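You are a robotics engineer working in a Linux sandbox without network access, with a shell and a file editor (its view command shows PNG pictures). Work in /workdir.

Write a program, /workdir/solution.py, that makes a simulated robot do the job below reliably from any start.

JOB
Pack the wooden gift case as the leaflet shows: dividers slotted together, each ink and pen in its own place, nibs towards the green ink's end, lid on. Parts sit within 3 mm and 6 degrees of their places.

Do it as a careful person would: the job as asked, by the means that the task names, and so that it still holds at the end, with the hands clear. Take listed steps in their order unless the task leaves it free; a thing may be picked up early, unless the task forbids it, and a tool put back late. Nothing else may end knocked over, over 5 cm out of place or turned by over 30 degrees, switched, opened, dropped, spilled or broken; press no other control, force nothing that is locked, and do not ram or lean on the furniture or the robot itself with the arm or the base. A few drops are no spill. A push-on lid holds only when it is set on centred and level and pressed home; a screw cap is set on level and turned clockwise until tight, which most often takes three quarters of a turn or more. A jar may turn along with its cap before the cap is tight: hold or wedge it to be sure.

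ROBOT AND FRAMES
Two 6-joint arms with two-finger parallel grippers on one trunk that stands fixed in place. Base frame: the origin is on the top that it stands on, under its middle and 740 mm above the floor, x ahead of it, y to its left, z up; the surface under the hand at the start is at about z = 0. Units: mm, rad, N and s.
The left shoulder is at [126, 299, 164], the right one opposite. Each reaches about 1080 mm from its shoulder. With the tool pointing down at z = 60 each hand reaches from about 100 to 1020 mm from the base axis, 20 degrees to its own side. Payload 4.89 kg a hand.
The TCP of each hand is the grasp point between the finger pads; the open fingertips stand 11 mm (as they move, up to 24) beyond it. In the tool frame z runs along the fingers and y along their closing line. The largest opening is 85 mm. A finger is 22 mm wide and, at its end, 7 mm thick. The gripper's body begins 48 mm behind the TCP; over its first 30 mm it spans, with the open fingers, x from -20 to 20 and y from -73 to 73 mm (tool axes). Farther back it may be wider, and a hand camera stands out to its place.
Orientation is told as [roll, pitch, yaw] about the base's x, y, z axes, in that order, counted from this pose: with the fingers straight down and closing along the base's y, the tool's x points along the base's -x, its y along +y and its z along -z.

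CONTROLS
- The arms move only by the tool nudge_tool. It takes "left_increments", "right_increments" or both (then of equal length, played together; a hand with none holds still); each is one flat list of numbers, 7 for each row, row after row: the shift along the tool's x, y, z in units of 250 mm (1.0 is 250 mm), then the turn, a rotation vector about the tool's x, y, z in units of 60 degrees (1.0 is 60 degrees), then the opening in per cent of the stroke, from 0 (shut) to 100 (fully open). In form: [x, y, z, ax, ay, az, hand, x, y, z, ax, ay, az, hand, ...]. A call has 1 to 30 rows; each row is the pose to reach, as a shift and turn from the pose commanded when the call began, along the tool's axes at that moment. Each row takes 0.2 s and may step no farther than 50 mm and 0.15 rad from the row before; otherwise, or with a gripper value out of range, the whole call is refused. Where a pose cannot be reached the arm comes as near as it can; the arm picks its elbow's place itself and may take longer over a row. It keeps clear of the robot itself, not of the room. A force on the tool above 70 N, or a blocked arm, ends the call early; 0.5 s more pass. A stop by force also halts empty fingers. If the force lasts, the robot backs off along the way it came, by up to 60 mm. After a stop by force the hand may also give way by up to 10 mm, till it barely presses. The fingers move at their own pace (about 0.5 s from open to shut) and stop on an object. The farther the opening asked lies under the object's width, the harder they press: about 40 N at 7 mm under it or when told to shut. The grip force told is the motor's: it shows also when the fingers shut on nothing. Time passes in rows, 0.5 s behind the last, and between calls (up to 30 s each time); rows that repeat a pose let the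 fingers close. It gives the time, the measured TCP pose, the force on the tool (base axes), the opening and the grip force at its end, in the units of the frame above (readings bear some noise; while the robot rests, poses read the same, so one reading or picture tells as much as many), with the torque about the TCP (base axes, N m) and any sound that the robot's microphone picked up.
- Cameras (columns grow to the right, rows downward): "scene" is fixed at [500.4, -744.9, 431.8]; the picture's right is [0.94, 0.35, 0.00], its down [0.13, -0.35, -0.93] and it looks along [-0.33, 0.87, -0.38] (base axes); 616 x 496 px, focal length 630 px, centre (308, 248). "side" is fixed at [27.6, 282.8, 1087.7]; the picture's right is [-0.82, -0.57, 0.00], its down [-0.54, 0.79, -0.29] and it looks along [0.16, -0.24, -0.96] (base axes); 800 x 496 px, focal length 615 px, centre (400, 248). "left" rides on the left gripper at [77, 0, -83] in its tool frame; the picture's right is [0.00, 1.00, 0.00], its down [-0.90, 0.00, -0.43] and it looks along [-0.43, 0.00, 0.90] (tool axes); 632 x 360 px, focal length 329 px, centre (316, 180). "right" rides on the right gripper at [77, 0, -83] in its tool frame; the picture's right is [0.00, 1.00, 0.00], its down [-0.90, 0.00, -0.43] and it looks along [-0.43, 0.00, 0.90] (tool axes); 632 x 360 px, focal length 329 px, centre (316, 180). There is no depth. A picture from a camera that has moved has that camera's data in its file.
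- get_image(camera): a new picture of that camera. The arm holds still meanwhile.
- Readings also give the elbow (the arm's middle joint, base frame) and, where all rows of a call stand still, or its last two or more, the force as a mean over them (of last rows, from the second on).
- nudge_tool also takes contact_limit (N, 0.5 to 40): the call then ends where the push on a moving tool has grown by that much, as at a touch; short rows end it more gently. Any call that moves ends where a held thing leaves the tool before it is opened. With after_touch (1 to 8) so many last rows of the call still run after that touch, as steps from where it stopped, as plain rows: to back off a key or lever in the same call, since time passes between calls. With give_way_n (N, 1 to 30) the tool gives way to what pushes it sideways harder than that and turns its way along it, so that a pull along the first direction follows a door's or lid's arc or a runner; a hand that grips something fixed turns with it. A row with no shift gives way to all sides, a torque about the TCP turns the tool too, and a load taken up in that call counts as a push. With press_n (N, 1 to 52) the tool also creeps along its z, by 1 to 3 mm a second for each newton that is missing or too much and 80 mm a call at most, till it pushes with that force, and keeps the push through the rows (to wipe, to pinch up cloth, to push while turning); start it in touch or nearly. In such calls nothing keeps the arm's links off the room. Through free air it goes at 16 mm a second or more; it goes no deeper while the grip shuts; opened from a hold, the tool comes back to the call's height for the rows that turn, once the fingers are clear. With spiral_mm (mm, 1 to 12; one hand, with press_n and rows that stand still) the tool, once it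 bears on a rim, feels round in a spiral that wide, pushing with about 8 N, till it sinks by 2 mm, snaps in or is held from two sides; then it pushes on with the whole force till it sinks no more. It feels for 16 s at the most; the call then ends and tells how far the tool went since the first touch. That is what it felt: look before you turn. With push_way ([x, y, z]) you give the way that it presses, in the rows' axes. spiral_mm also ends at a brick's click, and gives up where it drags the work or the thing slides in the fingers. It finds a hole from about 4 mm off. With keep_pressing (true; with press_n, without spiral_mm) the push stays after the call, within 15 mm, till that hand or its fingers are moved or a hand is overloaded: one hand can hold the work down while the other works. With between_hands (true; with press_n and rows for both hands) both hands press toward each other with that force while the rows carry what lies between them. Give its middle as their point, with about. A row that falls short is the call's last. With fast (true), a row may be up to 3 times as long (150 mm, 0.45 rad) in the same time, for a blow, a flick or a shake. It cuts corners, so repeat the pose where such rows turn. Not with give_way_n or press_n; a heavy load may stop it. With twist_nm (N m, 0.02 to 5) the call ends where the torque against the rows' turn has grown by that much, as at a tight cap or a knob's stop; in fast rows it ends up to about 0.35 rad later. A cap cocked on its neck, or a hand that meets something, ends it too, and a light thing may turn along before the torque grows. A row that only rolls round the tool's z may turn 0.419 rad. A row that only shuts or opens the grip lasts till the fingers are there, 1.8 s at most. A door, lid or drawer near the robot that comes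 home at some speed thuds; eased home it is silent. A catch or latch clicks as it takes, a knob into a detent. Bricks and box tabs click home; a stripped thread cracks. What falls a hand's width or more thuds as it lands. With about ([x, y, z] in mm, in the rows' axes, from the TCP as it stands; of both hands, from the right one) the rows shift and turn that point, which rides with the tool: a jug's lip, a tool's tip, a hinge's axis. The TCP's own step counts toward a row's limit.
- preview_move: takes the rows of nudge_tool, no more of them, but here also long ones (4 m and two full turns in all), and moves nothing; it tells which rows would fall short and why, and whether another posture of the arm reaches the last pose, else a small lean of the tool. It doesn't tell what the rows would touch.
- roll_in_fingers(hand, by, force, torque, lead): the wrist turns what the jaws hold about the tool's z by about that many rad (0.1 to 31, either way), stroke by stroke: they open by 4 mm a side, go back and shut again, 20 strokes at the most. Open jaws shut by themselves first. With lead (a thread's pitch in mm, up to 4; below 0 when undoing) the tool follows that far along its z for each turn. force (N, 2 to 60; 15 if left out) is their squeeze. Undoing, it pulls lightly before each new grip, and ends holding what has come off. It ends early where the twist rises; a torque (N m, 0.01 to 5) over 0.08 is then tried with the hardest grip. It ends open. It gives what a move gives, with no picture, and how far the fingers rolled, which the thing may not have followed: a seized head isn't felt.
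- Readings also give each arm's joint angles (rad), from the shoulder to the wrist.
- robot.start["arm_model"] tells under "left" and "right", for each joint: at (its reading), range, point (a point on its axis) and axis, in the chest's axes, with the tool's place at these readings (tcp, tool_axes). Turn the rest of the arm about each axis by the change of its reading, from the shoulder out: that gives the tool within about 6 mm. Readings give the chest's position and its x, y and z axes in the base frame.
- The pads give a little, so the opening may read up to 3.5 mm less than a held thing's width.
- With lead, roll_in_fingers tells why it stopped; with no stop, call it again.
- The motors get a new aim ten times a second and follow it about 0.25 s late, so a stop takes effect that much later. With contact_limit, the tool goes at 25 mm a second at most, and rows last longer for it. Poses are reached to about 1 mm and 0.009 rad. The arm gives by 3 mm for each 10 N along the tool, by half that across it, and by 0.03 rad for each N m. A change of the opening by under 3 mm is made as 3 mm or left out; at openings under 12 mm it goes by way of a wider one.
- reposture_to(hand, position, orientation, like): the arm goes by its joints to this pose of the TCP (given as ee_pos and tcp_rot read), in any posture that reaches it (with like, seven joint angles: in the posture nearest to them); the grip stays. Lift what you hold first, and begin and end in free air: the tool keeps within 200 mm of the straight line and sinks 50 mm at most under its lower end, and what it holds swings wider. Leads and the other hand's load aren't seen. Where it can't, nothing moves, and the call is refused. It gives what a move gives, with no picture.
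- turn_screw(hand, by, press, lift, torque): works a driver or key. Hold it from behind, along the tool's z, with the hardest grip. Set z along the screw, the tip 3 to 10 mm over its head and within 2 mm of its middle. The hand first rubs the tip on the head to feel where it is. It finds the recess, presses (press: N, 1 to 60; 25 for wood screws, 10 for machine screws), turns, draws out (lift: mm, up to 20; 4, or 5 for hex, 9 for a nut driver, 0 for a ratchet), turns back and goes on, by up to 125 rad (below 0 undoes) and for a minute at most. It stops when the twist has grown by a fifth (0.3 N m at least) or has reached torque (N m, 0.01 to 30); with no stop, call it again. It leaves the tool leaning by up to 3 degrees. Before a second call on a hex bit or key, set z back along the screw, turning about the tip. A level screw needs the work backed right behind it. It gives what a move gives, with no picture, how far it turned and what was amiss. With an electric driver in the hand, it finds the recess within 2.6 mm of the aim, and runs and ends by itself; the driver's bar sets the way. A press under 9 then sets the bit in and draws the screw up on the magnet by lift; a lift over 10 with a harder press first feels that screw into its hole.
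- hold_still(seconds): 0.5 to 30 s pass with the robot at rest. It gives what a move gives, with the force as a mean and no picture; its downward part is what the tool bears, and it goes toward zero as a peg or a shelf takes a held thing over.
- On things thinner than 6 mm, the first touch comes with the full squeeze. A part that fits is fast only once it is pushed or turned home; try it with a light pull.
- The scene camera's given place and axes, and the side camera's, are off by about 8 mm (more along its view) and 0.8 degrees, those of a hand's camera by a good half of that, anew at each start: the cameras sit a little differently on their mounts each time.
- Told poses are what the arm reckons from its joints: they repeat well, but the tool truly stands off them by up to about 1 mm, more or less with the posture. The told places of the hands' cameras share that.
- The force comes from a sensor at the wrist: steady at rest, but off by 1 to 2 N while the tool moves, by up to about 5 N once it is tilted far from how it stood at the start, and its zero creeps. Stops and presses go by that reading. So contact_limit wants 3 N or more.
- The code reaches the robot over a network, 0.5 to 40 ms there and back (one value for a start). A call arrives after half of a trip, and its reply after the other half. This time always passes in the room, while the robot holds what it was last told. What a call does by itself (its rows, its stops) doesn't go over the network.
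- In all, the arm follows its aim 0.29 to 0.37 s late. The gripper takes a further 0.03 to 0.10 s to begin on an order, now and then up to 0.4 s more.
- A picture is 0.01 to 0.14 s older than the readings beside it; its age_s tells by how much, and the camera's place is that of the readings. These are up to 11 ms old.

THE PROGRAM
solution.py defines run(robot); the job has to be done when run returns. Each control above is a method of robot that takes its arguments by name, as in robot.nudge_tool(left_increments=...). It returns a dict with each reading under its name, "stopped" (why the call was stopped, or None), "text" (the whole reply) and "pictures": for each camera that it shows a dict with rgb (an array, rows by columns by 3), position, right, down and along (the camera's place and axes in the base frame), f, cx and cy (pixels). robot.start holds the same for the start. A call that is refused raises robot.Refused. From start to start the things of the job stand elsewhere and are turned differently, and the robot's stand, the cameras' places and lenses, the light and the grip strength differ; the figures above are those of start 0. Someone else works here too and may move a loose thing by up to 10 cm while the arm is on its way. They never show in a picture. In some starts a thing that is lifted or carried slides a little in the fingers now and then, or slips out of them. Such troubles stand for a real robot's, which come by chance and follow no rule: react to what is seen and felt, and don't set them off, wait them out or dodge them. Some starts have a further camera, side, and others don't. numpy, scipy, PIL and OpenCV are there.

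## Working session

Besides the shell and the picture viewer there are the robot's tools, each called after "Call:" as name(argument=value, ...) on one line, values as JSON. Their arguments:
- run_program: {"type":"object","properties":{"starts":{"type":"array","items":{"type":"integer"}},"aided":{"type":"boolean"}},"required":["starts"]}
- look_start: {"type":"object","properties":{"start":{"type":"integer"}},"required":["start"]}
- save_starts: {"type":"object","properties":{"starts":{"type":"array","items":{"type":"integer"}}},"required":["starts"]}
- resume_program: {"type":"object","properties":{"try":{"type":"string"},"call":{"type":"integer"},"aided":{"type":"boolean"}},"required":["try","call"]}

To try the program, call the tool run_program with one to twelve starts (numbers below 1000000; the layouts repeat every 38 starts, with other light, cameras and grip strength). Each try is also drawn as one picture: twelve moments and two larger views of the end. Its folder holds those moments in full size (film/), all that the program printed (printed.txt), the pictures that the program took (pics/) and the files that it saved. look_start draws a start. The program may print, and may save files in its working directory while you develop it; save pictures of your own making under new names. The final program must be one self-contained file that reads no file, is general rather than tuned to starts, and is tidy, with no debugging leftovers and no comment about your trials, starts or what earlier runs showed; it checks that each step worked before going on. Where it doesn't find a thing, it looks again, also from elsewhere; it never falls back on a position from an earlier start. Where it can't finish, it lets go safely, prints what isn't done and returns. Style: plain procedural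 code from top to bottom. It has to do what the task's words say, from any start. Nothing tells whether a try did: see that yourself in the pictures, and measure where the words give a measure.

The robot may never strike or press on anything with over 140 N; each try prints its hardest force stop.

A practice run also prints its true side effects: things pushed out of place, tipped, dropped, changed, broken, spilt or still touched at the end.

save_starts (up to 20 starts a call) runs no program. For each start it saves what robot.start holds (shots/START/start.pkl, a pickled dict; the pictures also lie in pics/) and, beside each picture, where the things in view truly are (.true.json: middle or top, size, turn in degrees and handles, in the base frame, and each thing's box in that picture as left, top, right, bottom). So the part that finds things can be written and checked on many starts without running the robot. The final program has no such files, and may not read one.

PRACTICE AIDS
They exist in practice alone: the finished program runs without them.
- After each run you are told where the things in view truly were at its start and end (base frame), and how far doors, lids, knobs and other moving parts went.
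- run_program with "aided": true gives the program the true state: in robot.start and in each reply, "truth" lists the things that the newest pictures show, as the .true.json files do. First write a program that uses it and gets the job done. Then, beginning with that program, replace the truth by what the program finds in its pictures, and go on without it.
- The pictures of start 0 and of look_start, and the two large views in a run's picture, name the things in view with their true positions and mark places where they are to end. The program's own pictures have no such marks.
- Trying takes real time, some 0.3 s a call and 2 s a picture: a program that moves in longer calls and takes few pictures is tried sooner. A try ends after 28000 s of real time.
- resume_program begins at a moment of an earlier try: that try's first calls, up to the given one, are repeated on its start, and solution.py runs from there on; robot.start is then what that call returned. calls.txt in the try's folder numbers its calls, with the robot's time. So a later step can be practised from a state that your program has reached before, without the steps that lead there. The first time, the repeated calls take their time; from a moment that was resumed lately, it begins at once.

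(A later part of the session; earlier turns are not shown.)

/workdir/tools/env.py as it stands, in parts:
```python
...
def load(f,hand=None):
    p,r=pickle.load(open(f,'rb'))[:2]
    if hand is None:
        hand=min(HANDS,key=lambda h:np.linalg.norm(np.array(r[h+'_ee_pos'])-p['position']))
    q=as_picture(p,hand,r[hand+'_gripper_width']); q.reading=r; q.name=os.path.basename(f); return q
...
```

View /workdir/view/v3.png

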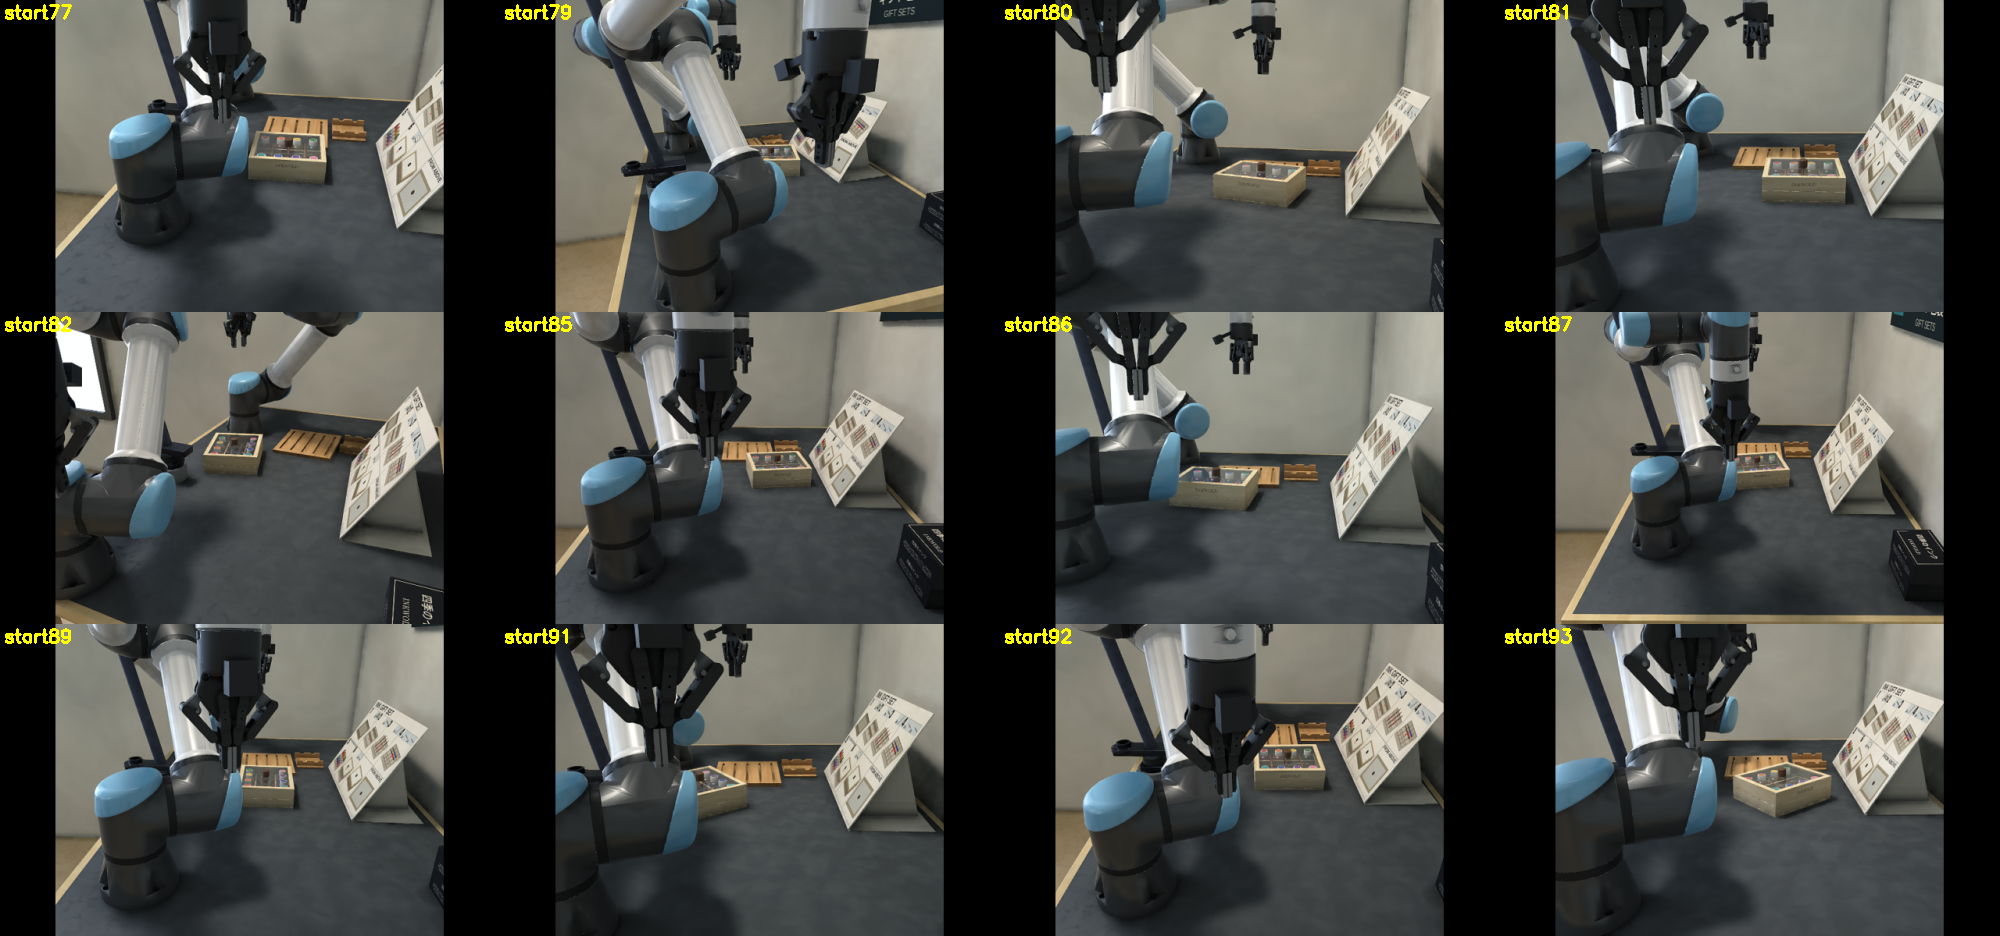

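```bash
cd /workdir && cat > /tmp/v4.py <<'E'
import glob,os,sys,cv2,numpy as np
ims=[]
for d in sorted(glob.glob(f'/workdir/runs/{sys.argv[1]}_start*'),key=lambda d:int(d.split('start')[1])):
    F=sorted((f for f in glob.glob(d+'/pics/*.png')),key=lambda f:int(os.path.basename(f).split('_')[0]))
    print(d,[os.path.basename(f) for f in F[-4:]])
    im=cv2.imread(F[-1])[:330,150:480]; im=cv2.resize(im,None,fx=1.45,fy=1.45,interpolation=cv2.INTER_CUBIC)
    cv2.putText(im,d.split('_')[-1],(4,18),0,.6,(0,255,255),2); ims.append(im)
while len(ims)%4: ims.append(ims[0]*0)
cv2.imwrite('/workdir/view/v4.png',np.vstack([np.hstack(ims[i:i+4]) for i in range(0,len(ims),4)]))
E
python3 /tmp/v4.py 032; python3 -c "
import cv2;print(cv2.imread('/workdir/runs/032_start77/film.png').shape)"; tail -5 runs/032_start77/printed.txt
```

```text
/workdir/runs/032_start77 ['534_right.png', '537_right.png', '540_right.png', '543_right.png']
/workdir/runs/032_start79 ['563_right.png', '566_right.png', '570_right.png', '573_right.png']
/workdir/runs/032_start80 ['574_right.png', '577_right.png', '580_right.png', '583_right.png']
/workdir/runs/032_start81 ['552_right.png', '555_right.png', '558_right.png', '561_right.png']
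/workdir/runs/032_start82 ['571_right.png', '574_right.png', '577_right.png', '580_right.png']
/workdir/runs/032_start85 ['528_right.png', '531_right.png', '534_right.png', '537_right.png']
/workdir/runs/032_start86 ['577_right.png', '580_right.png', '583_right.png', '586_right.png']
/workdir/runs/032_start87 ['539_right.png', '542_right.png', '545_right.png', '548_right.png']
/workdir/runs/032_start89 ['548_right.png', '551_right.png', '554_right.png', '557_right.png']
/workdir/runs/032_start91 ['667_right.png', '672_right.png', '675_right.png', '678_right.png']
/workdir/runs/032_start92 ['555_right.png', '558_right.png', '561_right.png', '564_right.png']
/workdir/runs/032_start93 ['608_right.png', '611_right.png', '615_right.png', '618_right.png']
(1000, 1280, 3)
The case is packed and closed.
```

View /workdir/view/v4.png

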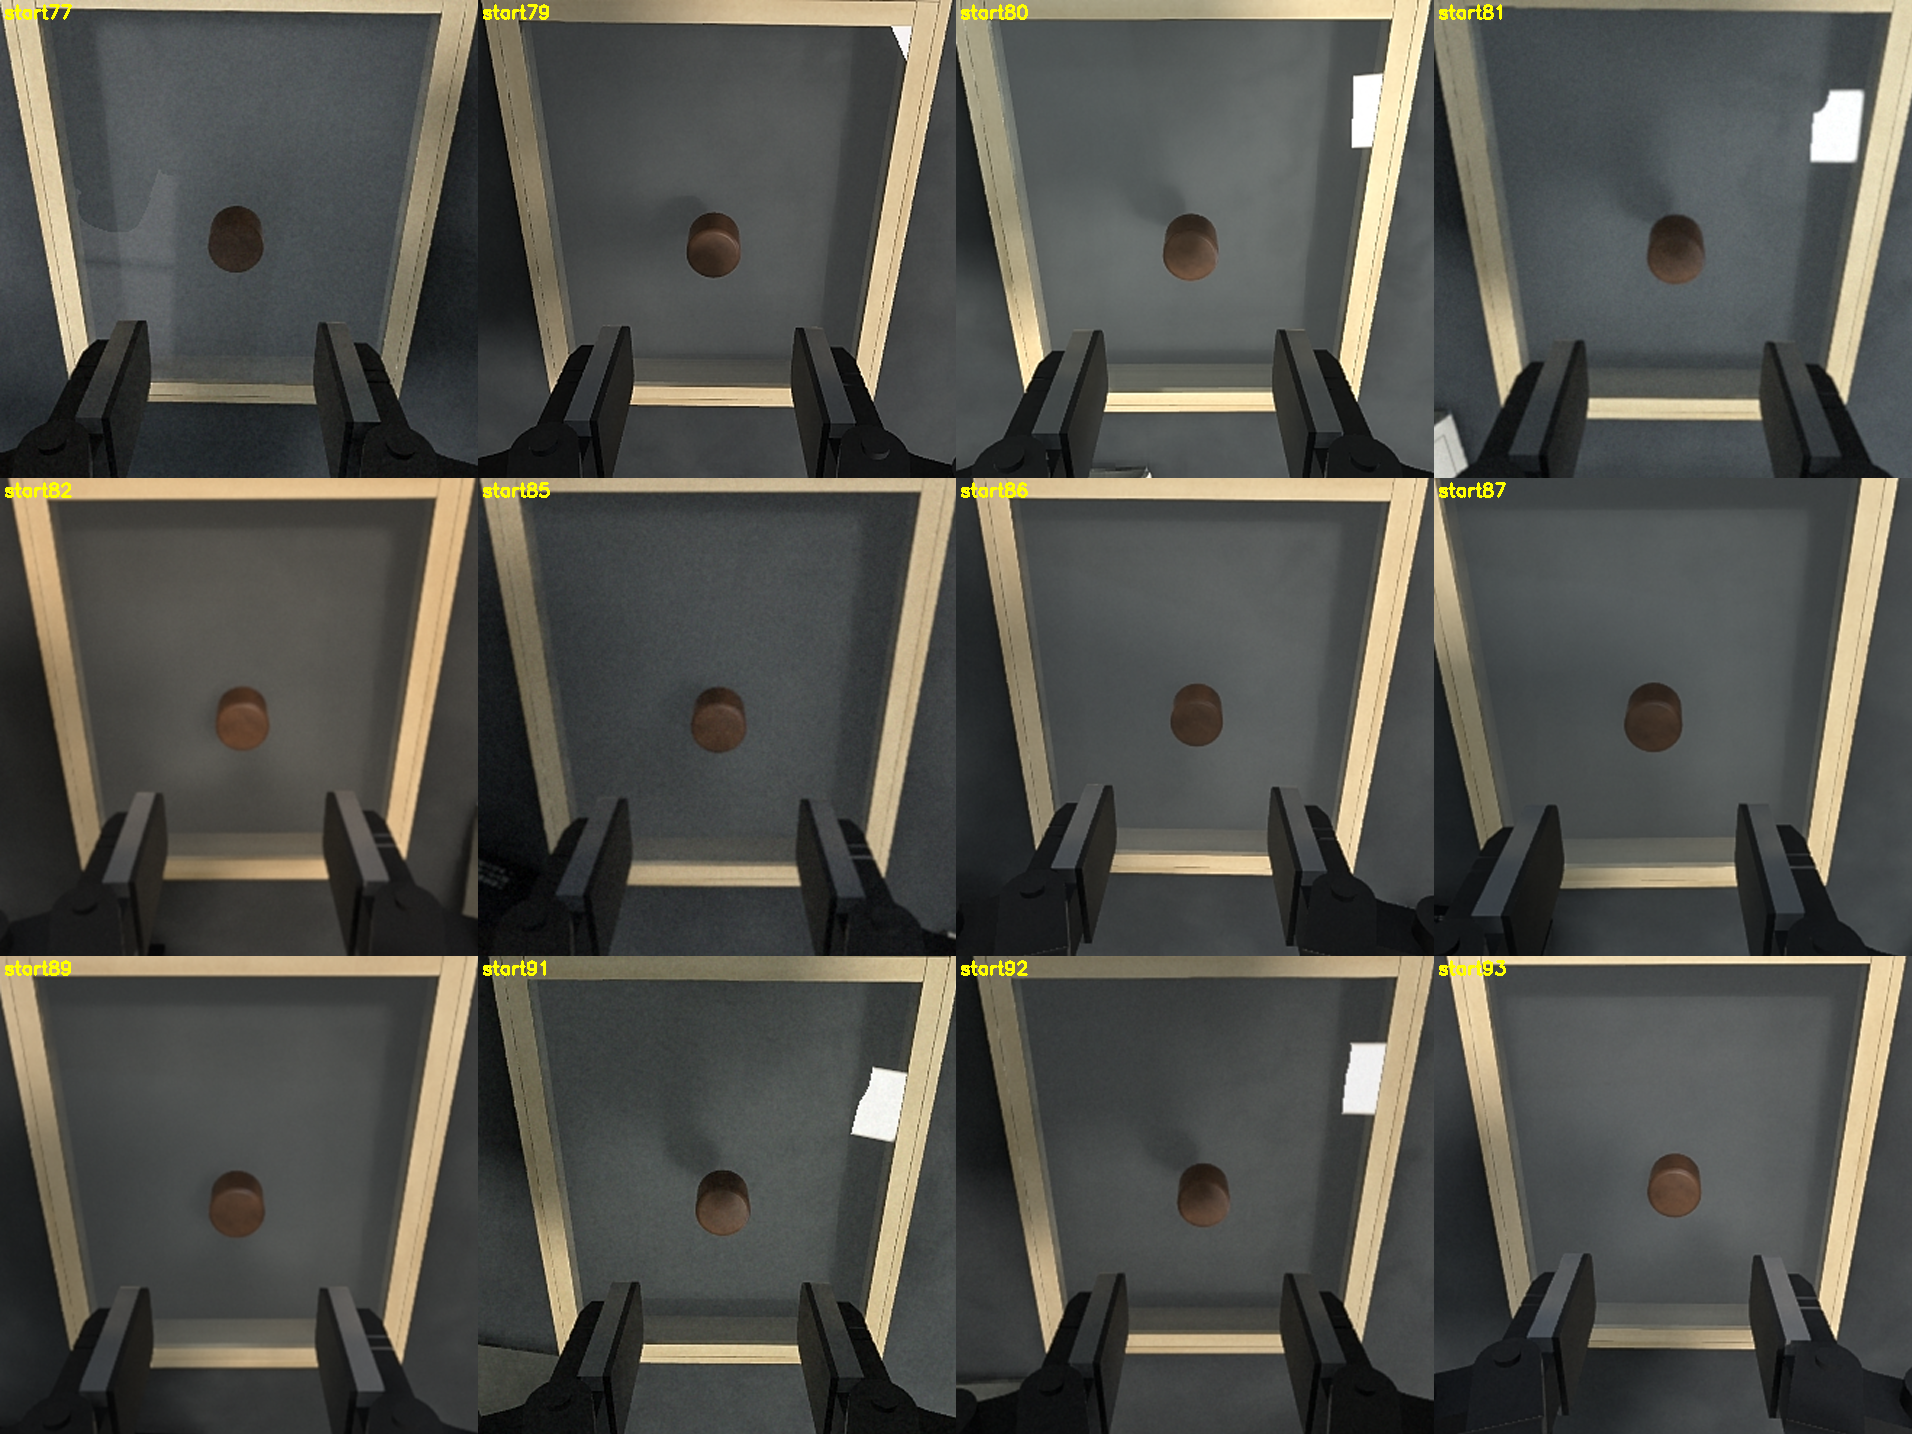

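View /workdir/runs/032_start77/film.png

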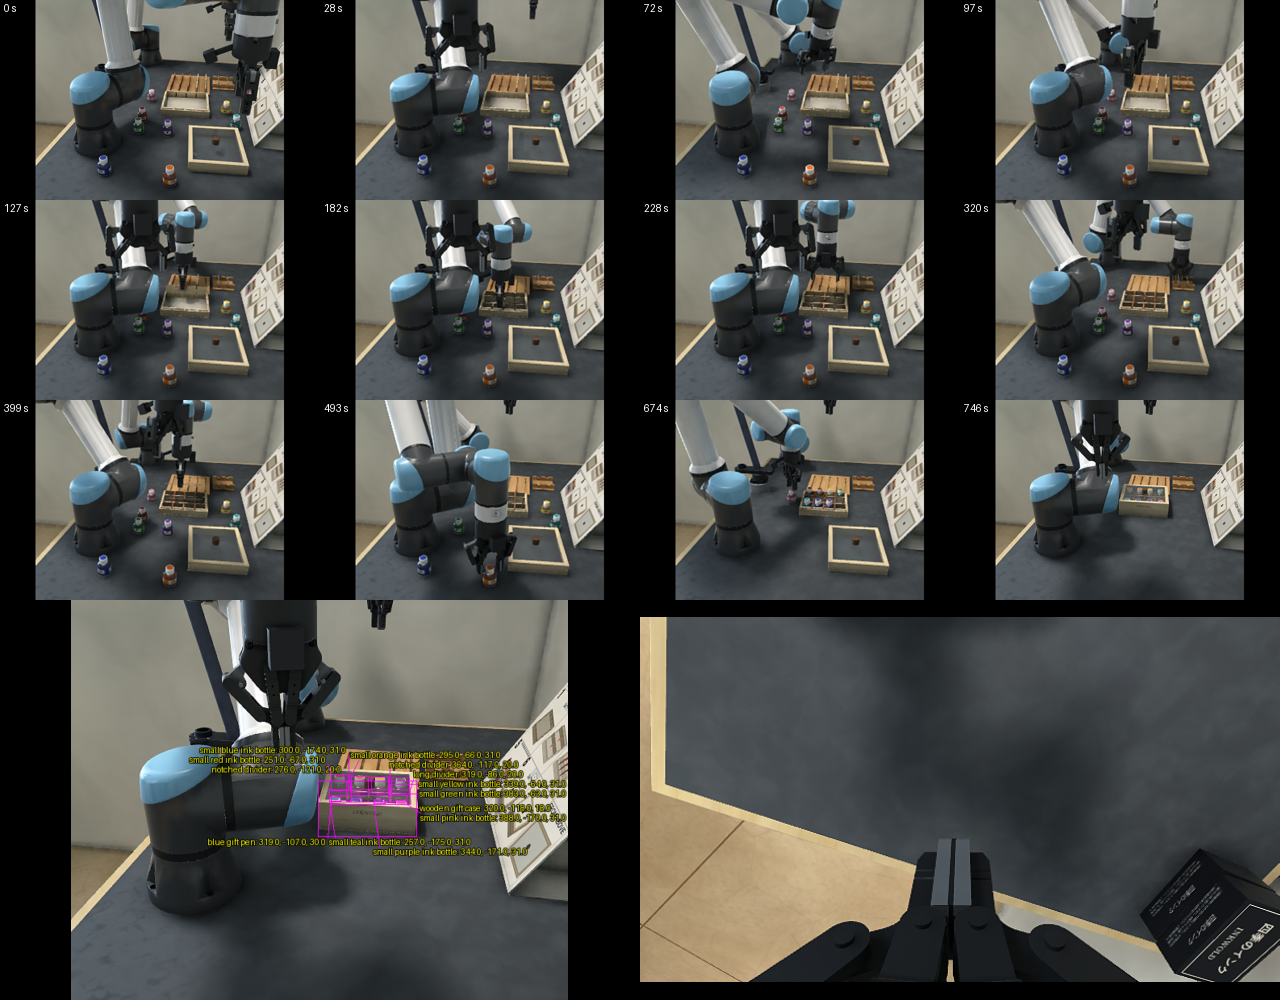

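```bash
cd /workdir && grep -n "^def " solution.py | wc -l && awk '/^def fetch_lid/,0' solution.py | head -260
```

```text
155
def fetch_lid():
    """Takes the lid by its knob from wherever it lies, even aslant, and lays it on a free part of the table."""
    target = now.lost_at * [1, 1, 0] + KNOB_TOP * UP
    mark, middle = find_knob(three_views(target, [now.knob.hand]), now.knob.colour, target)
    if mark < 0.3:
        raise Trouble("its knob is not seen")
    now.lid = vec(-900, 0, 0)       # it no longer takes up its first place
    sources = [(middle + 9 * UP, about_z(spin)) for spin in SPINS]
    goals = [(spot + KNOB_TOP * UP, about_z(spin)) for spot in free_spots(140, middle)[:40:8] for spin in SPINS[::2]]
    plan = plan_move([(10 * abs(lean), grip(0, -7, -14, lean)) for lean in LEANS[:5]], sources, goals)
    hover(plan.hand, tool_for(plan.held, sources[plan.source]), 44)
    held = pick_up(plan, sources[plan.source], 22, LID_BALLS, slack=7)
    now.lid, now.lost_at, now.taken_from = goals[plan.goal][0] * [1, 1, 0], None, tool_for(held, goals[plan.goal])
    put_back(plan.hand)
    now.lid, _ = look_for(plan.hand, LID, now.lid)


# ---------------------------------------------------------------- the job

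TRIES = 8
STEPS = [("finding the things", survey)]
STEPS += [(f"long divider {k + 1}", set_divider, "long", k, 0, y, 0) for k, y in enumerate((32, -32))]
STEPS += [(f"notched divider {k + 1}", set_divider, "notched", k, x, 0, np.pi / 2) for k, x in enumerate((0, 44, -44))]
STEPS += [("blue pen", set_pen, 0), ("red pen", set_pen, 1)]
STEPS += [(f"{ink} ink", set_ink, ink, (-66, -22, 22, 66)[k % 4], 54 if k < 4 else -54)
          for k, ink in enumerate(INK_HUES)]
STEPS += [("lid", set_lid)]


def set_down(hand, height):
    """Lowers the load until it bears, at the most to this height of the tool, and lets go of it."""
    position, axes = now.aim[hand]
    feel_way(hand, [(vec(position[0], position[1], height), axes)], 2, 10)
    let_go(hand, read(hand, "gripper_width") + 14)


def put_back(hand):
    rise(hand, 140)
    travel(hand, *raised(now.taken_from, HOVER))
    go(hand, *raised(now.taken_from, 30))
    set_down(hand, now.taken_from[0][2] - 6)


def free_hands(last_resort):
    """Puts what a hand still holds back where it came from; as a last resort, down where it is."""
    for hand in HANDS:
        if now.load[hand] is not None:
            succeeds("putting it back", put_back, hand)
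        if now.load[hand] is not None and last_resort:
            succeeds("setting it down", set_down, hand, TIP_REACH + 5)
    return all(load is None for load in now.load.values())


def succeeds(name, action, *values):
    """Tries an action. Whatever stops it, a failed check or a refused call, is printed and ends that action only."""
    try:
        action(*values)
        return True
    except Exception as trouble:
        print(f"{name}: {trouble}")
        return False


def carry_out(name, step, *values):
    now.lost_at = None
    for attempt in range(TRIES):
        if free_hands(attempt > 1) and succeeds(name, step, *values, attempt > 0):
            return True
    return False


def run(robot):
    begin(robot)
    left_to_do = list(STEPS)
    while left_to_do and carry_out(*left_to_do[0]):
        left_to_do.pop(0)
    free_hands(True)
    for hand in HANDS:
        succeeds(f"parking the {hand} arm", park, hand)
    print("Not done: " + ", ".join(step[0] for step in left_to_do) if left_to_do else "The case is packed and closed.")
```

```bash
cd /workdir && cat > /tmp/v5.py <<'E'
import glob,os,sys,cv2,numpy as np
ims=[]
for d in sorted(glob.glob(f'/workdir/runs/{sys.argv[1]}_start*'),key=lambda d:int(d.split('start')[1])):
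    film=cv2.imread(d+'/film.png')[600:1000,:640].astype(int)
    m=(film[...,0]>200)&(film[...,2]>200)&(film[...,1]<70)
    ys,xs=np.nonzero(m)
    cx,cy=(int((xs.min()+xs.max())/2),int((ys.min()+ys.max())/2)) if len(xs) else (350,200)
    F=sorted(glob.glob(d+'/film/*.png'))
    im=cv2.imread(F[-1]); im=np.pad(im,((60,60),(80,80),(0,0)))[cy+10:cy+110,cx+10:cx+150]
    im=cv2.resize(im,None,fx=3.5,fy=3.5,interpolation=cv2.INTER_CUBIC)
    cv2.putText(im,d.split('_')[-1],(4,18),0,.6,(0,255,255),2); ims.append(im)
while len(ims)%4: ims.append(ims[0]*0)
cv2.imwrite('/workdir/view/v5.png',np.vstack([np.hstack(ims[i:i+4]) for i in range(0,len(ims),4)]))
E
python3 /tmp/v5.py 032; awk '/^def set_lid/,/^def fetch_lid/' solution.py
```

```text
def set_lid(again):
    """Carries the lid to the case and presses it home with the shut fingertips, which also tells how high it sits."""
    if again and now.lost_at is not None:
        fetch_lid()
    check_pens(PEN_ROWS)
    carry_lid()
    seats = knob_frames(now.case, CASE.top)
    plan = plan_move(knob_grips(0, 0), seats, seats)
    pose = tool_for(plan.held, seats[plan.source])
    hover(plan.hand, pose, 0)
    go(plan.hand, *raised(pose, 16))
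    short = feel_way(plan.hand, [raised(pose, -12)], 1.2, 20) - 12
    let_go(plan.hand, 0)
    if not -4 < short <= 2.3:
        raise Trouble("it does not sit level on the case")


# ---------------------------------------------------------------- taking up what has fallen over
# One hand pinches the lying thing from above and passes it to the other, which takes it as it is to stand.

MEETINGS = [(vec(x, y, 250), spin) for spin in (0, 0.4, -0.4, 0.8, -0.8) for x in (330, 270, 390) for y in (0, 80, -80)]


def ground(points):
    """How high the things that are known to stand on the table reach at these points."""
    blocks = [(now.case, (0, 0), CASE.half, LINER_TOP), (now.lid, (0, 0), LID.half, LID.top),
              (now.rack, (0, 0), RACK.half, RACK.top), (now.rest, (0, 0), REST.half, REST.top)]
    blocks += [(now.rack, (0, slot), (92, 3), RACKED_TOP) for slot in now.racked]
    blocks += [(now.rest, (48 * side, 0), (5, 50), 28) for side in (-1, 1)]
    blocks += [(now.rest, (0, 22 * side), (110, 6), 28) for side in (-1, 1)]
    blocks += [(vec(0, 0, 0), place[:2], BOTTLE_RADIUS, CAP_TOP) for place in now.inks.values()]
    blocks += [(vec(0, 0, 0), place[:2], 70, 200) for place in (*ARM_BASE.values(), POLE[0])]
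    return np.max([top * np.all(np.abs(to_local(place, points)[:, :2] - middle) < half, axis=1)
                   for place, middle, half, top in blocks], axis=0)


def fingers_fit(frame, size, along):
    """Whether the fingers have room on both sides of a lying thing; size is half its length, width and height."""
    spots = np.array([[along + x, side * (size[1] + out), 6 * (out > 14) - size[2] / 2]
                      for x in (-12, -4, 4, 12) for side in (-1, 1) for out in (2, 6, 10, 14, 17, 21)])
    spots = frame[0] + spots @ frame[1].T
    return np.all(ground(spots) < spots[:, 2] + 3)


def heading_of(frame):
    return np.arctan2(frame[1][1, 0], frame[1][0, 0])


def way_clear(frame, size, alongs):
    """The shortest lengthwise shift that takes a lying thing over level ground to where the fingers fit,
    and whether they have room to push it there from behind."""
    def runs_into_something(low, high, width, step):
        underside = np.mgrid[low:high:40j, -width:width:6j, -size[2]:-size[2]:1j].reshape(3, -1).T
        points = frame[0] + step + underside @ frame[1].T
        return np.any(ground(points) > points[:, 2] + 5)

    ways = []
    for way in (-1, 1):
        run, behind = 0, True
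        for shift in way * np.arange(0, 130, 4):
            step = shift * about_z(heading_of(frame))[:, 0]
            behind = behind and not runs_into_something(-way * size[0], -way * (size[0] + 30), 7, step)
            if runs_into_something(-size[0], size[0], 0.8 * size[1], step):
                break
            run = run + 1 if any(fingers_fit((frame[0] + step, frame[1]), size, along) for along in alongs) else 0
            if run == 3:
                ways.append((abs(shift) - 60 * behind, shift, behind))
                break
    if not ways:
        raise Trouble("it lies where the fingers have no room")
    return min(ways)[1:]


def push_clear(frame, size, alongs):
    """Pushes a lying thing out from between its neighbours with the shut fingertips, from behind or from on top."""
    shift, behind = way_clear(frame, size, alongs)
    spot = (size[0] + 17, -size[2] / 2) if behind else (size[0] / 2, size[2])
    start = shifted(frame, -np.sign(shift) * spot[0], 0, spot[1])[0], about_z(heading_of(frame))
    end = shifted(start, shift + 6 * np.sign(shift) if behind else 1.6 * shift)      # on top they also slide over it
    grips = [(10 * abs(lean), grip(0, 0, 0, lean, yaw)) for lean in LEANS for yaw in (0, np.pi)]
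    plan = plan_move(grips, [start], [end])
    pose = tool_for(plan.held, start)
    hover(plan.hand, pose, 0)
    go(plan.hand, *raised(pose, 25))
    short = feel_way(plan.hand, [raised(pose, -6)], 2, 5) - 6
    if short < (2 if behind else 10):
        go(plan.hand, *raised(now.aim[plan.hand], 0.8 if behind else -1.5))
        feel_way(plan.hand, [(now.aim[plan.hand][0] + end[0] - start[0], pose[1])], 4, 12)
    let_go(plan.hand, 0)


def backed(pose, distance=120.0):
    return pose[0] - distance * pose[1][:, 2], pose[1]


def choose_meeting(giver, given, taken):
    """The best poses at which both hands hold one thing, each leaning in from its own side, with these grips."""
    hands, best = (giver, other_hand(giver)), Record(cost=np.inf)
    down, apart = unit(given[1][2] + taken[1][2]), unit(given[1][2] - taken[1][2])
    for point, spin in MEETINGS:
        way = about_z(spin) @ vec(0, -SIDE[giver], 0)
        frame = point, np.column_stack([-UP, way, np.cross(way, UP)]) @ np.array([down, apart, np.cross(down, apart)])
        poses = tool_for(given, frame), tool_for(taken, frame)
        shapes = [arm_shape(hand, *pose) for hand, pose in zip(hands, poses)]
        if None not in shapes and gap(shapes[0].gripper, shapes[1].gripper) > 15:
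            room, mark = np.min([ease(hand, backed(pose, distance), all_balls(other)[:-len(HAND_BALLS)])
                                 for hand, pose, other in zip(hands, poses, shapes[::-1])
                                 for distance in (0, 60, 120)], axis=0)
            if room > 3 and (25 - mark) / 4 < best.cost:
                best = Record(cost=(25 - mark) / 4, giver=giver, taken=taken, poses=poses)
    return best


def hand_over(meeting, given, width, shape):
    """Passes a thing to the other hand, where it is this wide. Gives its frame as that hand then sees it."""
    giver, taker, taken, (giving, taking) = meeting.giver, other_hand(meeting.giver), meeting.taken, meeting.poses
    take_turn(taker)
    now.opening[taker] = width + 45
    travel(taker, *backed(taking))
    travel(giver, *giving)
    taking = tool_for(taken, frame_of(giver, given))
    go(taker, *backed(taking, 40), step=20)
    if feel_way(taker, [taking], 4, 8) > 2 or abs(set_jaws(taker, 0) - width) > 3.5:
        set_jaws(taker, width + 45)
        go(taker, *backed(taking), step=20)
        park(taker)
        raise Trouble(f"the {taker} hand could not take it over")
    held = held_as(taker, frame_of(giver, given))[0] * [1, 0, 1], taken[1]
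    now.load[giver], now.load[taker] = None, moved_balls(shape, held)
    set_jaws(giver, read(giver, "gripper_width") + 16)
    go(giver, *backed(giving), step=15)
    return held


def within(outer, inner):
    """A frame that is given within another one, as seen from where that one is given."""
    return outer[0] + outer[1] @ inner[0], outer[1] @ inner[1]


def take_lying(frame, size, holds, grips, goals, width, shape):
    """Takes up a lying thing so that it can go to one of the goals. Gives the plan for that and its frame in the hand.
    Each hold is a place along it to pinch, and the frame that it has for standing, seen from its lying frame."""
    free = [(along, standing) for along, standing in holds if fingers_fit(frame, size, along)]
    if not free:
        push_clear(frame, size, [along for along, _ in holds])
        raise Trouble("it had to be pushed clear of its neighbours")
    options = []
    for giver in HANDS:
        second = choose_move(grips, goals, goals, [other_hand(giver)])
        for (along, standing), yaw in product(free, (0, np.pi)):
            pinches = [(15 * abs(lean), grip(along, 0, -7 - size[2] / 2, lean, yaw)) for lean in LEANS]
            first = choose_move(pinches, [frame], [frame], [giver])
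            if first.cost + second.cost < np.inf:
                meeting = choose_meeting(giver, within(first.held, standing), second.held)
                options.append((first, meeting, second, standing))
    options = [(sum(plan.cost for plan in option[:3]), *option) for option in options if option[1].cost < np.inf]
    if not options:
        raise Trouble("it lies where the hands cannot take it up")
    _, first, meeting, second, standing = min(options, key=lambda option: option[0])
    take_turn(first.hand, first.heading)
    hover(first.hand, tool_for(first.held, frame), 2 * size[1] + 12)
    given = within(pick_up(first, frame, 2 * size[1], moved_balls(shape, standing), slack=7), standing)
    held = hand_over(meeting, given, width, shape)
    now.taken_from = tool_for(held, goals[second.goal])
    take_turn(second.hand, second.heading)
    return second, held


def three_views(target, hands=HANDS):
    hand = best_viewer(target, 280, hands)
    now.opening[hand], yaw = 85, tool_angles(now.aim[hand][1])[0]
    pictures = [look_at(hand, target, 280, slant, yaw + turn + ROUND_ABOUT)
                for turn, slant in ((0, 0.05), (1.5, 0.4), (-1.5, 0.4))]
    if pictures.count(None) > 1:
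        raise Trouble("the place where it fell cannot be looked at")
    return [picture for picture in pictures if picture is not None]


def free_spots(radius, near):
    """Places on the table, in both hands' reach, that have this much room round them; the nearest come first."""
    disc = np.vstack([share * radius * CIRCLE for share in (0.3, 0.65, 1)])
    spots = [vec(x, y, 0) for x in range(200, 500, 20) for y in range(-400, 200, 20)]
    spots = [spot for spot in spots
             if not ground(spot + disc).any() and gap(np.append(spot, radius)[None], now.tall_things) > 0]
    if not spots:
        raise Trouble("there is no free spot to put it")
    return sorted(spots, key=lambda spot: np.hypot(*(spot - near)[:2]))


def take_fallen_divider(kind, slot, grips, seats):
    """Looks from three sides for a divider that has fallen, and takes it up; None if none is seen."""
    target = (frame_at(now.rack, 0, slot)[0] if now.lost_at is None else now.lost_at) * [1, 1, 0] + RACK.top * UP
    pictures, half = three_views(target), DIVIDERS[kind].half
    for other in now.racked:
        pictures = [without(picture, vec(-92, -3, RACK.top), vec(92, 3, RACKED_TOP + 1), frame_at(now.rack, 0, other))
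                    for picture in pictures]
    frame = find_lying_divider(pictures, kind, target)
    if frame is None:
        frame = find_standing_divider([without_box(picture, CASE, now.case, 2) for picture in pictures], kind, slot)
        return frame and take_standing_divider(kind, frame, grips, seats)
    roll = np.arcsin(frame[1][2, 1])
    now.lost_at, frame = frame[0], (frame[0], frame[1] @ turned([-roll * (abs(roll) < 0.2), 0, 0]))
    holds = [(end * (half - 13), (vec(0, DIVIDER_HEIGHT / 2, 0), np.array([[end, 0, 0], [0, 0, 1], [0, -end, 0]])))
             for end in (-1, 1)]
    plan, held = take_lying(frame, vec(half, DIVIDER_HEIGHT / 2, 2), holds, grips, seats, 4, divider_balls(kind))
    homes = [tool_for(held, frame_at(now.rack, 0, slot, RACKED_TOP, turn)) for turn in (0, np.pi)]
    now.taken_from, now.lost_at = max(homes, key=lambda pose: clearance(plan.hand, *pose)), None
    return plan, held


def stand_up_ink(ink, pictures):
    """Looks for this bottle lying on the table and stands it on a free spot. Tells whether it was found."""
    sightings = [find_lying_bottle(picture, ink, below(picture), 300) for picture in pictures]
    for mark, frame in sorted(sightings, key=lambda found: -found[0])[:2]:
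        picture = look_at(best_viewer(frame[0], 220), frame[0], 220, 0) if mark > 0.2 else None
        mark, frame = (0, None) if picture is None else find_lying_bottle(picture, ink, frame[0], 90)
        if mark > 0.45:
            break
    else:
        return False
    now.lost_at, _ = frame[0], now.inks.pop(ink, None)
    goals = [(spot + CAP_TOP * UP, about_z(spin))
             for spot in free_spots(50, vec(340, -60, 0))[:30:3] for spin in SPINS[::3]]
    holds = [(-11, (vec(CAP_TOP / 2, 0, 0), np.array([[0, 0, 1], [0, -1, 0], [1, 0, 0]])))]
    size = vec(CAP_TOP / 2, BOTTLE_RADIUS, BOTTLE_RADIUS)
    plan, _ = take_lying(frame, size, holds, [(0, grip(0, -5, -11, 0))], goals, 21.5, BOTTLE_BALLS)
    put_back(plan.hand)
    now.inks[ink], now.lost_at = goals[plan.goal][0], None
    return True


def fetch_lid():
```

View /workdir/view/v5.png

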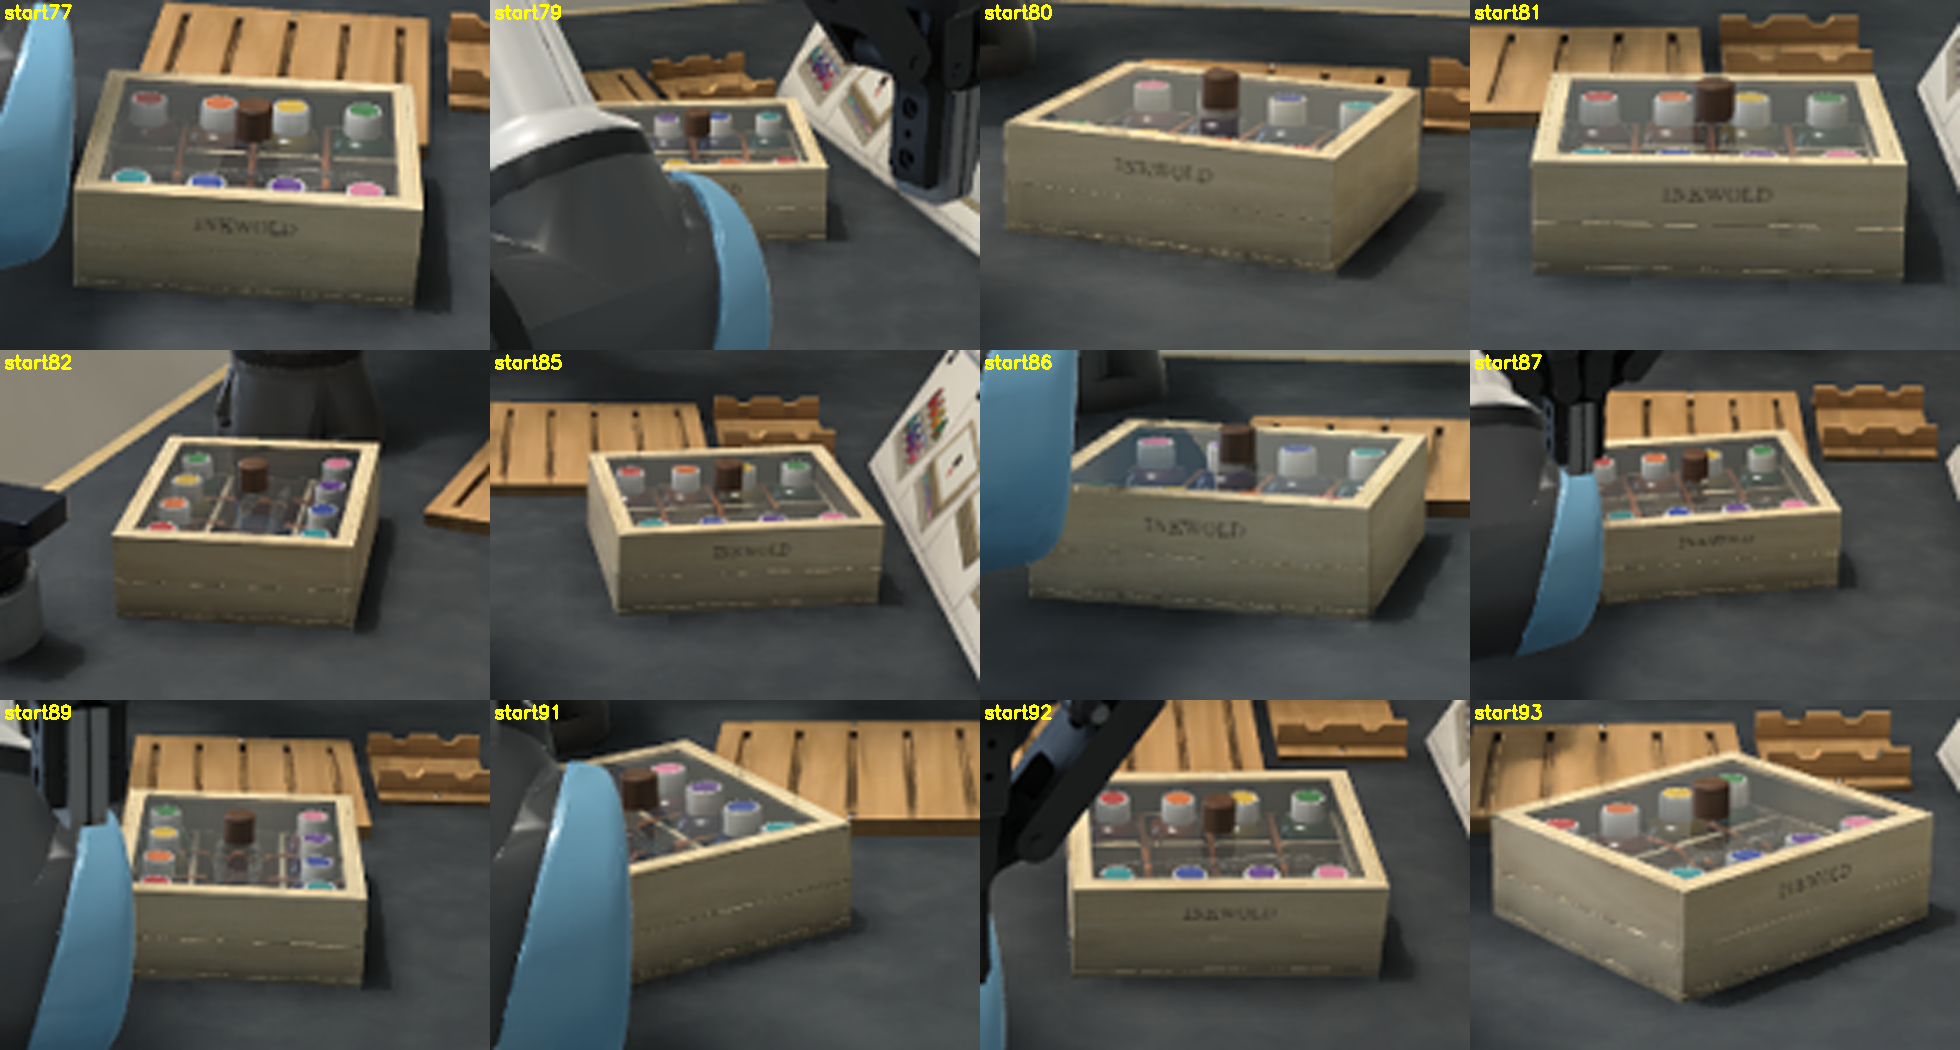

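```bash
cd /workdir && cat tools/meas.py; ls tools; ls shots | head -50 | tr '\n' ' '; python3 - <<'E'
import json,glob
for s in (0,1,2,3):
    for f in glob.glob(f'/workdir/shots/{s}/pics/*.true.json')[:4]:
        d=json.load(open(f))
        L=d if isinstance(d,list) else d.get('things',d)
        for t in (L if isinstance(L,list) else []):
            if 'pen' in json.dumps(t): print(s,f.split('/')[-1],t)
E
```

```text
import sys,numpy as np
# line: start | case x y yaw | longs x y yaw;... | notched | inks (8, '-' if unlisted) | pens x y yaw | lid
def R(a): a=np.radians(a); return np.array([[np.cos(a),-np.sin(a)],[np.sin(a),np.cos(a)]])
for l in sys.stdin:
    if not l.strip(): continue
    p=l.split('|'); g=lambda s:[None if t.strip()=='-' else np.array(t.split(),float) for t in s.split(';') if t.strip()]
    c=g(p[1])[0]; L,N,I,P=map(g,p[2:6]); lid=g(p[6]) if len(p)>6 else []
    seats=np.array([[(-66,-22,22,66)[k%4],54 if k<4 else -54] for k in range(8)])
    yaw=min((c[2],c[2]+180),key=lambda y:np.linalg.norm((I[3]-c[:2])@R(y)-seats[3]))
    loc=lambda q:(q[:2]-c[:2])@R(yaw); w=lambda a,per=180:abs((a+per/2)%per-per/2)
    dl=max(min(np.linalg.norm(loc(q)-[0,y]) for y in(32,-32)) for q in L); dn=max(min(np.linalg.norm(loc(q)-[x,0]) for x in(0,44,-44)) for q in N)
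    da=max([w(q[2]-yaw) for q in L]+[w(q[2]-yaw-90) for q in N])
    di=max(np.linalg.norm(loc(q)-s) for q,s in zip(I,seats) if q is not None)
    dp=[np.linalg.norm(loc(q)-[0,y]) for q,y in zip(P,(12.5,-12.5))]
    print(p[0],f'dividers {max(dl,dn):.1f}mm {da:.0f}deg  inks {di:.1f}  pens {dp[0]:.1f} {dp[1]:.1f}',[loc(q).round(1).tolist() for q in P],'told yaw off',[round(w(q[2]-yaw,360)) for q in P],*(f'lid {np.linalg.norm(loc(q)):.1f}mm {w(q[2]-yaw):.0f}deg' for q in lid))
T.pk
cam.py
ed.py
env.py
final.py
meas.py
mont.py
overview.py
sumr.sh
0 1 10 11 12 13 14 15 16 17 18 19 2 20 21 22 23 24 25 26 27 28 29 3 30 31 32 33 34 35 36 37 4 5 6 7 8 9 0 000_side.true.json {'name': 'blue gift pen', 'centre': [418.0, 411.0, 23.0], 'size': [10.0, 10.0, 158.0], 'yaw': -172.0, 'tilt': 90, 'foot_top_z': [17.0, 28.0], 'box': [145, 325, 202, 404]}
0 000_side.true.json {'name': 'red gift pen', 'centre': [460.0, 387.0, 23.0], 'size': [10.0, 10.0, 158.0], 'yaw': -88.0, 'tilt': 89, 'foot_top_z': [16.0, 30.0], 'box': [135, 301, 192, 378]}
0 000_scene.true.json {'name': 'blue gift pen', 'centre': [418.0, 411.0, 23.0], 'size': [10.0, 10.0, 158.0], 'yaw': -172.0, 'tilt': 90, 'foot_top_z': [17.0, 28.0], 'box': [481, 213, 490, 241]}
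0 000_scene.true.json {'name': 'red gift pen', 'centre': [460.0, 387.0, 23.0], 'size': [10.0, 10.0, 158.0], 'yaw': -88.0, 'tilt': 89, 'foot_top_z': [16.0, 30.0], 'box': [504, 220, 512, 249]}
0 000_right.true.json {'name': 'blue gift pen', 'centre': [418.0, 411.0, 23.0], 'size': [10.0, 10.0, 158.0], 'yaw': -172.0, 'tilt': 90, 'foot_top_z': [17.0, 28.0]}
0 000_right.true.json {'name': 'red gift pen', 'centre': [460.0, 387.0, 23.0], 'size': [10.0, 10.0, 158.0], 'yaw': -88.0, 'tilt': 89, 'foot_top_z': [16.0, 30.0]}
0 000_left.true.json {'name': 'blue gift pen', 'centre': [418.0, 411.0, 23.0], 'size': [10.0, 10.0, 158.0], 'yaw': -172.0, 'tilt': 90, 'foot_top_z': [17.0, 28.0], 'box': [157, 45, 316, 58]}
0 000_left.true.json {'name': 'red gift pen', 'centre': [460.0, 387.0, 23.0], 'size': [10.0, 10.0, 158.0], 'yaw': -88.0, 'tilt': 89, 'foot_top_z': [16.0, 30.0], 'box': [141, 90, 293, 101]}
1 000_side.true.json {'name': 'blue gift pen', 'centre': [468.0, 140.0, 23.0], 'size': [10.0, 10.0, 158.0], 'yaw': -90.0, 'tilt': 89, 'foot_top_z': [16.0, 30.0], 'box': [171, 164, 256, 173]}
1 000_side.true.json {'name': 'red gift pen', 'centre': [512.0, 140.0, 23.0], 'size': [10.0, 10.0, 158.0], 'yaw': -90.0, 'tilt': 89, 'foot_top_z': [16.0, 30.0], 'box': [171, 141, 254, 150]}
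1 000_scene.true.json {'name': 'blue gift pen', 'centre': [468.0, 140.0, 23.0], 'size': [10.0, 10.0, 158.0], 'yaw': -90.0, 'tilt': 89, 'foot_top_z': [16.0, 30.0], 'box': [450, 248, 461, 268]}
1 000_scene.true.json {'name': 'red gift pen', 'centre': [512.0, 140.0, 23.0], 'size': [10.0, 10.0, 158.0], 'yaw': -90.0, 'tilt': 89, 'foot_top_z': [16.0, 30.0], 'box': [470, 250, 480, 271]}
1 000_right.true.json {'name': 'blue gift pen', 'centre': [468.0, 140.0, 23.0], 'size': [10.0, 10.0, 158.0], 'yaw': -90.0, 'tilt': 89, 'foot_top_z': [16.0, 30.0]}
1 000_right.true.json {'name': 'red gift pen', 'centre': [512.0, 140.0, 23.0], 'size': [10.0, 10.0, 158.0], 'yaw': -90.0, 'tilt': 89, 'foot_top_z': [16.0, 30.0]}
1 000_left.true.json {'name': 'blue gift pen', 'centre': [468.0, 140.0, 23.0], 'size': [10.0, 10.0, 158.0], 'yaw': -90.0, 'tilt': 89, 'foot_top_z': [16.0, 30.0], 'box': [412, 98, 561, 108]}
1 000_left.true.json {'name': 'red gift pen', 'centre': [512.0, 140.0, 23.0], 'size': [10.0, 10.0, 158.0], 'yaw': -90.0, 'tilt': 89, 'foot_top_z': [16.0, 30.0], 'box': [408, 138, 548, 148]}
2 000_side.true.json {'name': 'blue gift pen', 'centre': [418.0, 390.0, 23.0], 'size': [10.0, 10.0, 158.0], 'yaw': -90.0, 'tilt': 89, 'foot_top_z': [16.0, 30.0], 'box': [361, 168, 400, 206]}
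2 000_side.true.json {'name': 'red gift pen', 'centre': [462.0, 390.0, 23.0], 'size': [10.0, 10.0, 158.0], 'yaw': -90.0, 'tilt': 89, 'foot_top_z': [16.0, 30.0], 'box': [373, 159, 412, 196]}
2 000_scene.true.json {'name': 'blue gift pen', 'centre': [418.0, 390.0, 23.0], 'size': [10.0, 10.0, 158.0], 'yaw': -90.0, 'tilt': 89, 'foot_top_z': [16.0, 30.0], 'box': [448, 191, 464, 219]}
2 000_scene.true.json {'name': 'red gift pen', 'centre': [462.0, 390.0, 23.0], 'size': [10.0, 10.0, 158.0], 'yaw': -90.0, 'tilt': 89, 'foot_top_z': [16.0, 30.0], 'box': [470, 194, 485, 223]}
2 000_right.true.json {'name': 'blue gift pen', 'centre': [418.0, 390.0, 23.0], 'size': [10.0, 10.0, 158.0], 'yaw': -90.0, 'tilt': 89, 'foot_top_z': [16.0, 30.0]}
2 000_right.true.json {'name': 'red gift pen', 'centre': [462.0, 390.0, 23.0], 'size': [10.0, 10.0, 158.0], 'yaw': -90.0, 'tilt': 89, 'foot_top_z': [16.0, 30.0]}
2 000_left.true.json {'name': 'blue gift pen', 'centre': [418.0, 390.0, 23.0], 'size': [10.0, 10.0, 158.0], 'yaw': -90.0, 'tilt': 89, 'foot_top_z': [16.0, 30.0], 'box': [65, 26, 211, 37]}
2 000_left.true.json {'name': 'red gift pen', 'centre': [462.0, 390.0, 23.0], 'size': [10.0, 10.0, 158.0], 'yaw': -90.0, 'tilt': 89, 'foot_top_z': [16.0, 30.0], 'box': [77, 69, 216, 79]}
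3 000_side.true.json {'name': 'blue gift pen', 'centre': [467.0, 361.0, 23.0], 'size': [10.0, 10.0, 158.0], 'yaw': -95.0, 'tilt': 89, 'foot_top_z': [16.0, 31.0], 'box': [499, 72, 513, 117]}
3 000_side.true.json {'name': 'red gift pen', 'centre': [512.0, 390.0, 23.0], 'size': [10.0, 10.0, 158.0], 'yaw': -90.0, 'tilt': 89, 'foot_top_z': [16.0, 30.0], 'box': [525, 67, 536, 112]}
3 000_scene.true.json {'name': 'blue gift pen', 'centre': [467.0, 361.0, 23.0], 'size': [10.0, 10.0, 158.0], 'yaw': -95.0, 'tilt': 89, 'foot_top_z': [16.0, 31.0], 'box': [173, 248, 215, 253]}
3 000_scene.true.json {'name': 'red gift pen', 'centre': [512.0, 390.0, 23.0], 'size': [10.0, 10.0, 158.0], 'yaw': -90.0, 'tilt': 89, 'foot_top_z': [16.0, 30.0], 'box': [167, 239, 208, 245]}
3 000_right.true.json {'name': 'blue gift pen', 'centre': [467.0, 361.0, 23.0], 'size': [10.0, 10.0, 158.0], 'yaw': -95.0, 'tilt': 89, 'foot_top_z': [16.0, 31.0]}
3 000_right.true.json {'name': 'red gift pen', 'centre': [512.0, 390.0, 23.0], 'size': [10.0, 10.0, 158.0], 'yaw': -90.0, 'tilt': 89, 'foot_top_z': [16.0, 30.0]}
3 000_left.true.json {'name': 'blue gift pen', 'centre': [467.0, 361.0, 23.0], 'size': [10.0, 10.0, 158.0], 'yaw': -95.0, 'tilt': 89, 'foot_top_z': [16.0, 31.0], 'box': [2, 17, 180, 31]}
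3 000_left.true.json {'name': 'red gift pen', 'centre': [512.0, 390.0, 23.0], 'size': [10.0, 10.0, 158.0], 'yaw': -90.0, 'tilt': 89, 'foot_top_z': [16.0, 30.0], 'box': [52, 70, 219, 82]}
```

```bash
cd /workdir && ls /tmp/*.txt /tmp/*.py 2>/dev/null | head -80; cat runs/032_start91/printed.txt; head -5 runs/032_start91/calls.txt
```

```text
/tmp/a.py
/tmp/b.py
/tmp/dd.py
/tmp/e.py
/tmp/f1.py
/tmp/f2.py
/tmp/mk.py
/tmp/t.py
/tmp/t10.py
/tmp/t11.py
/tmp/t12.py
/tmp/t2.py
/tmp/t3.py
/tmp/t4.py
/tmp/t5.py
/tmp/t6.py
/tmp/t7.py
/tmp/t8.py
/tmp/t9.py
/tmp/tb.py
/tmp/tb2.py
/tmp/tl.py
/tmp/tl2.py
/tmp/tm.py
/tmp/ts.py
/tmp/v1.py
/tmp/v2.py
/tmp/v3.py
/tmp/v4.py
/tmp/v5.py
/tmp/wrap.py
red pen: it slipped out of the fingers
red pen: the pen rest is not where it was
red ink: it slipped out of the fingers
red ink: it slipped out of the fingers
orange ink: it slipped out of the fingers
orange ink: it is not where it was seen before
The case is packed and closed.
1 1.3 s nudge_tool
2 2.6 s nudge_tool
3 2.6 s preview_move
4 5.5 s nudge_tool
5 5.6 s preview_move
```

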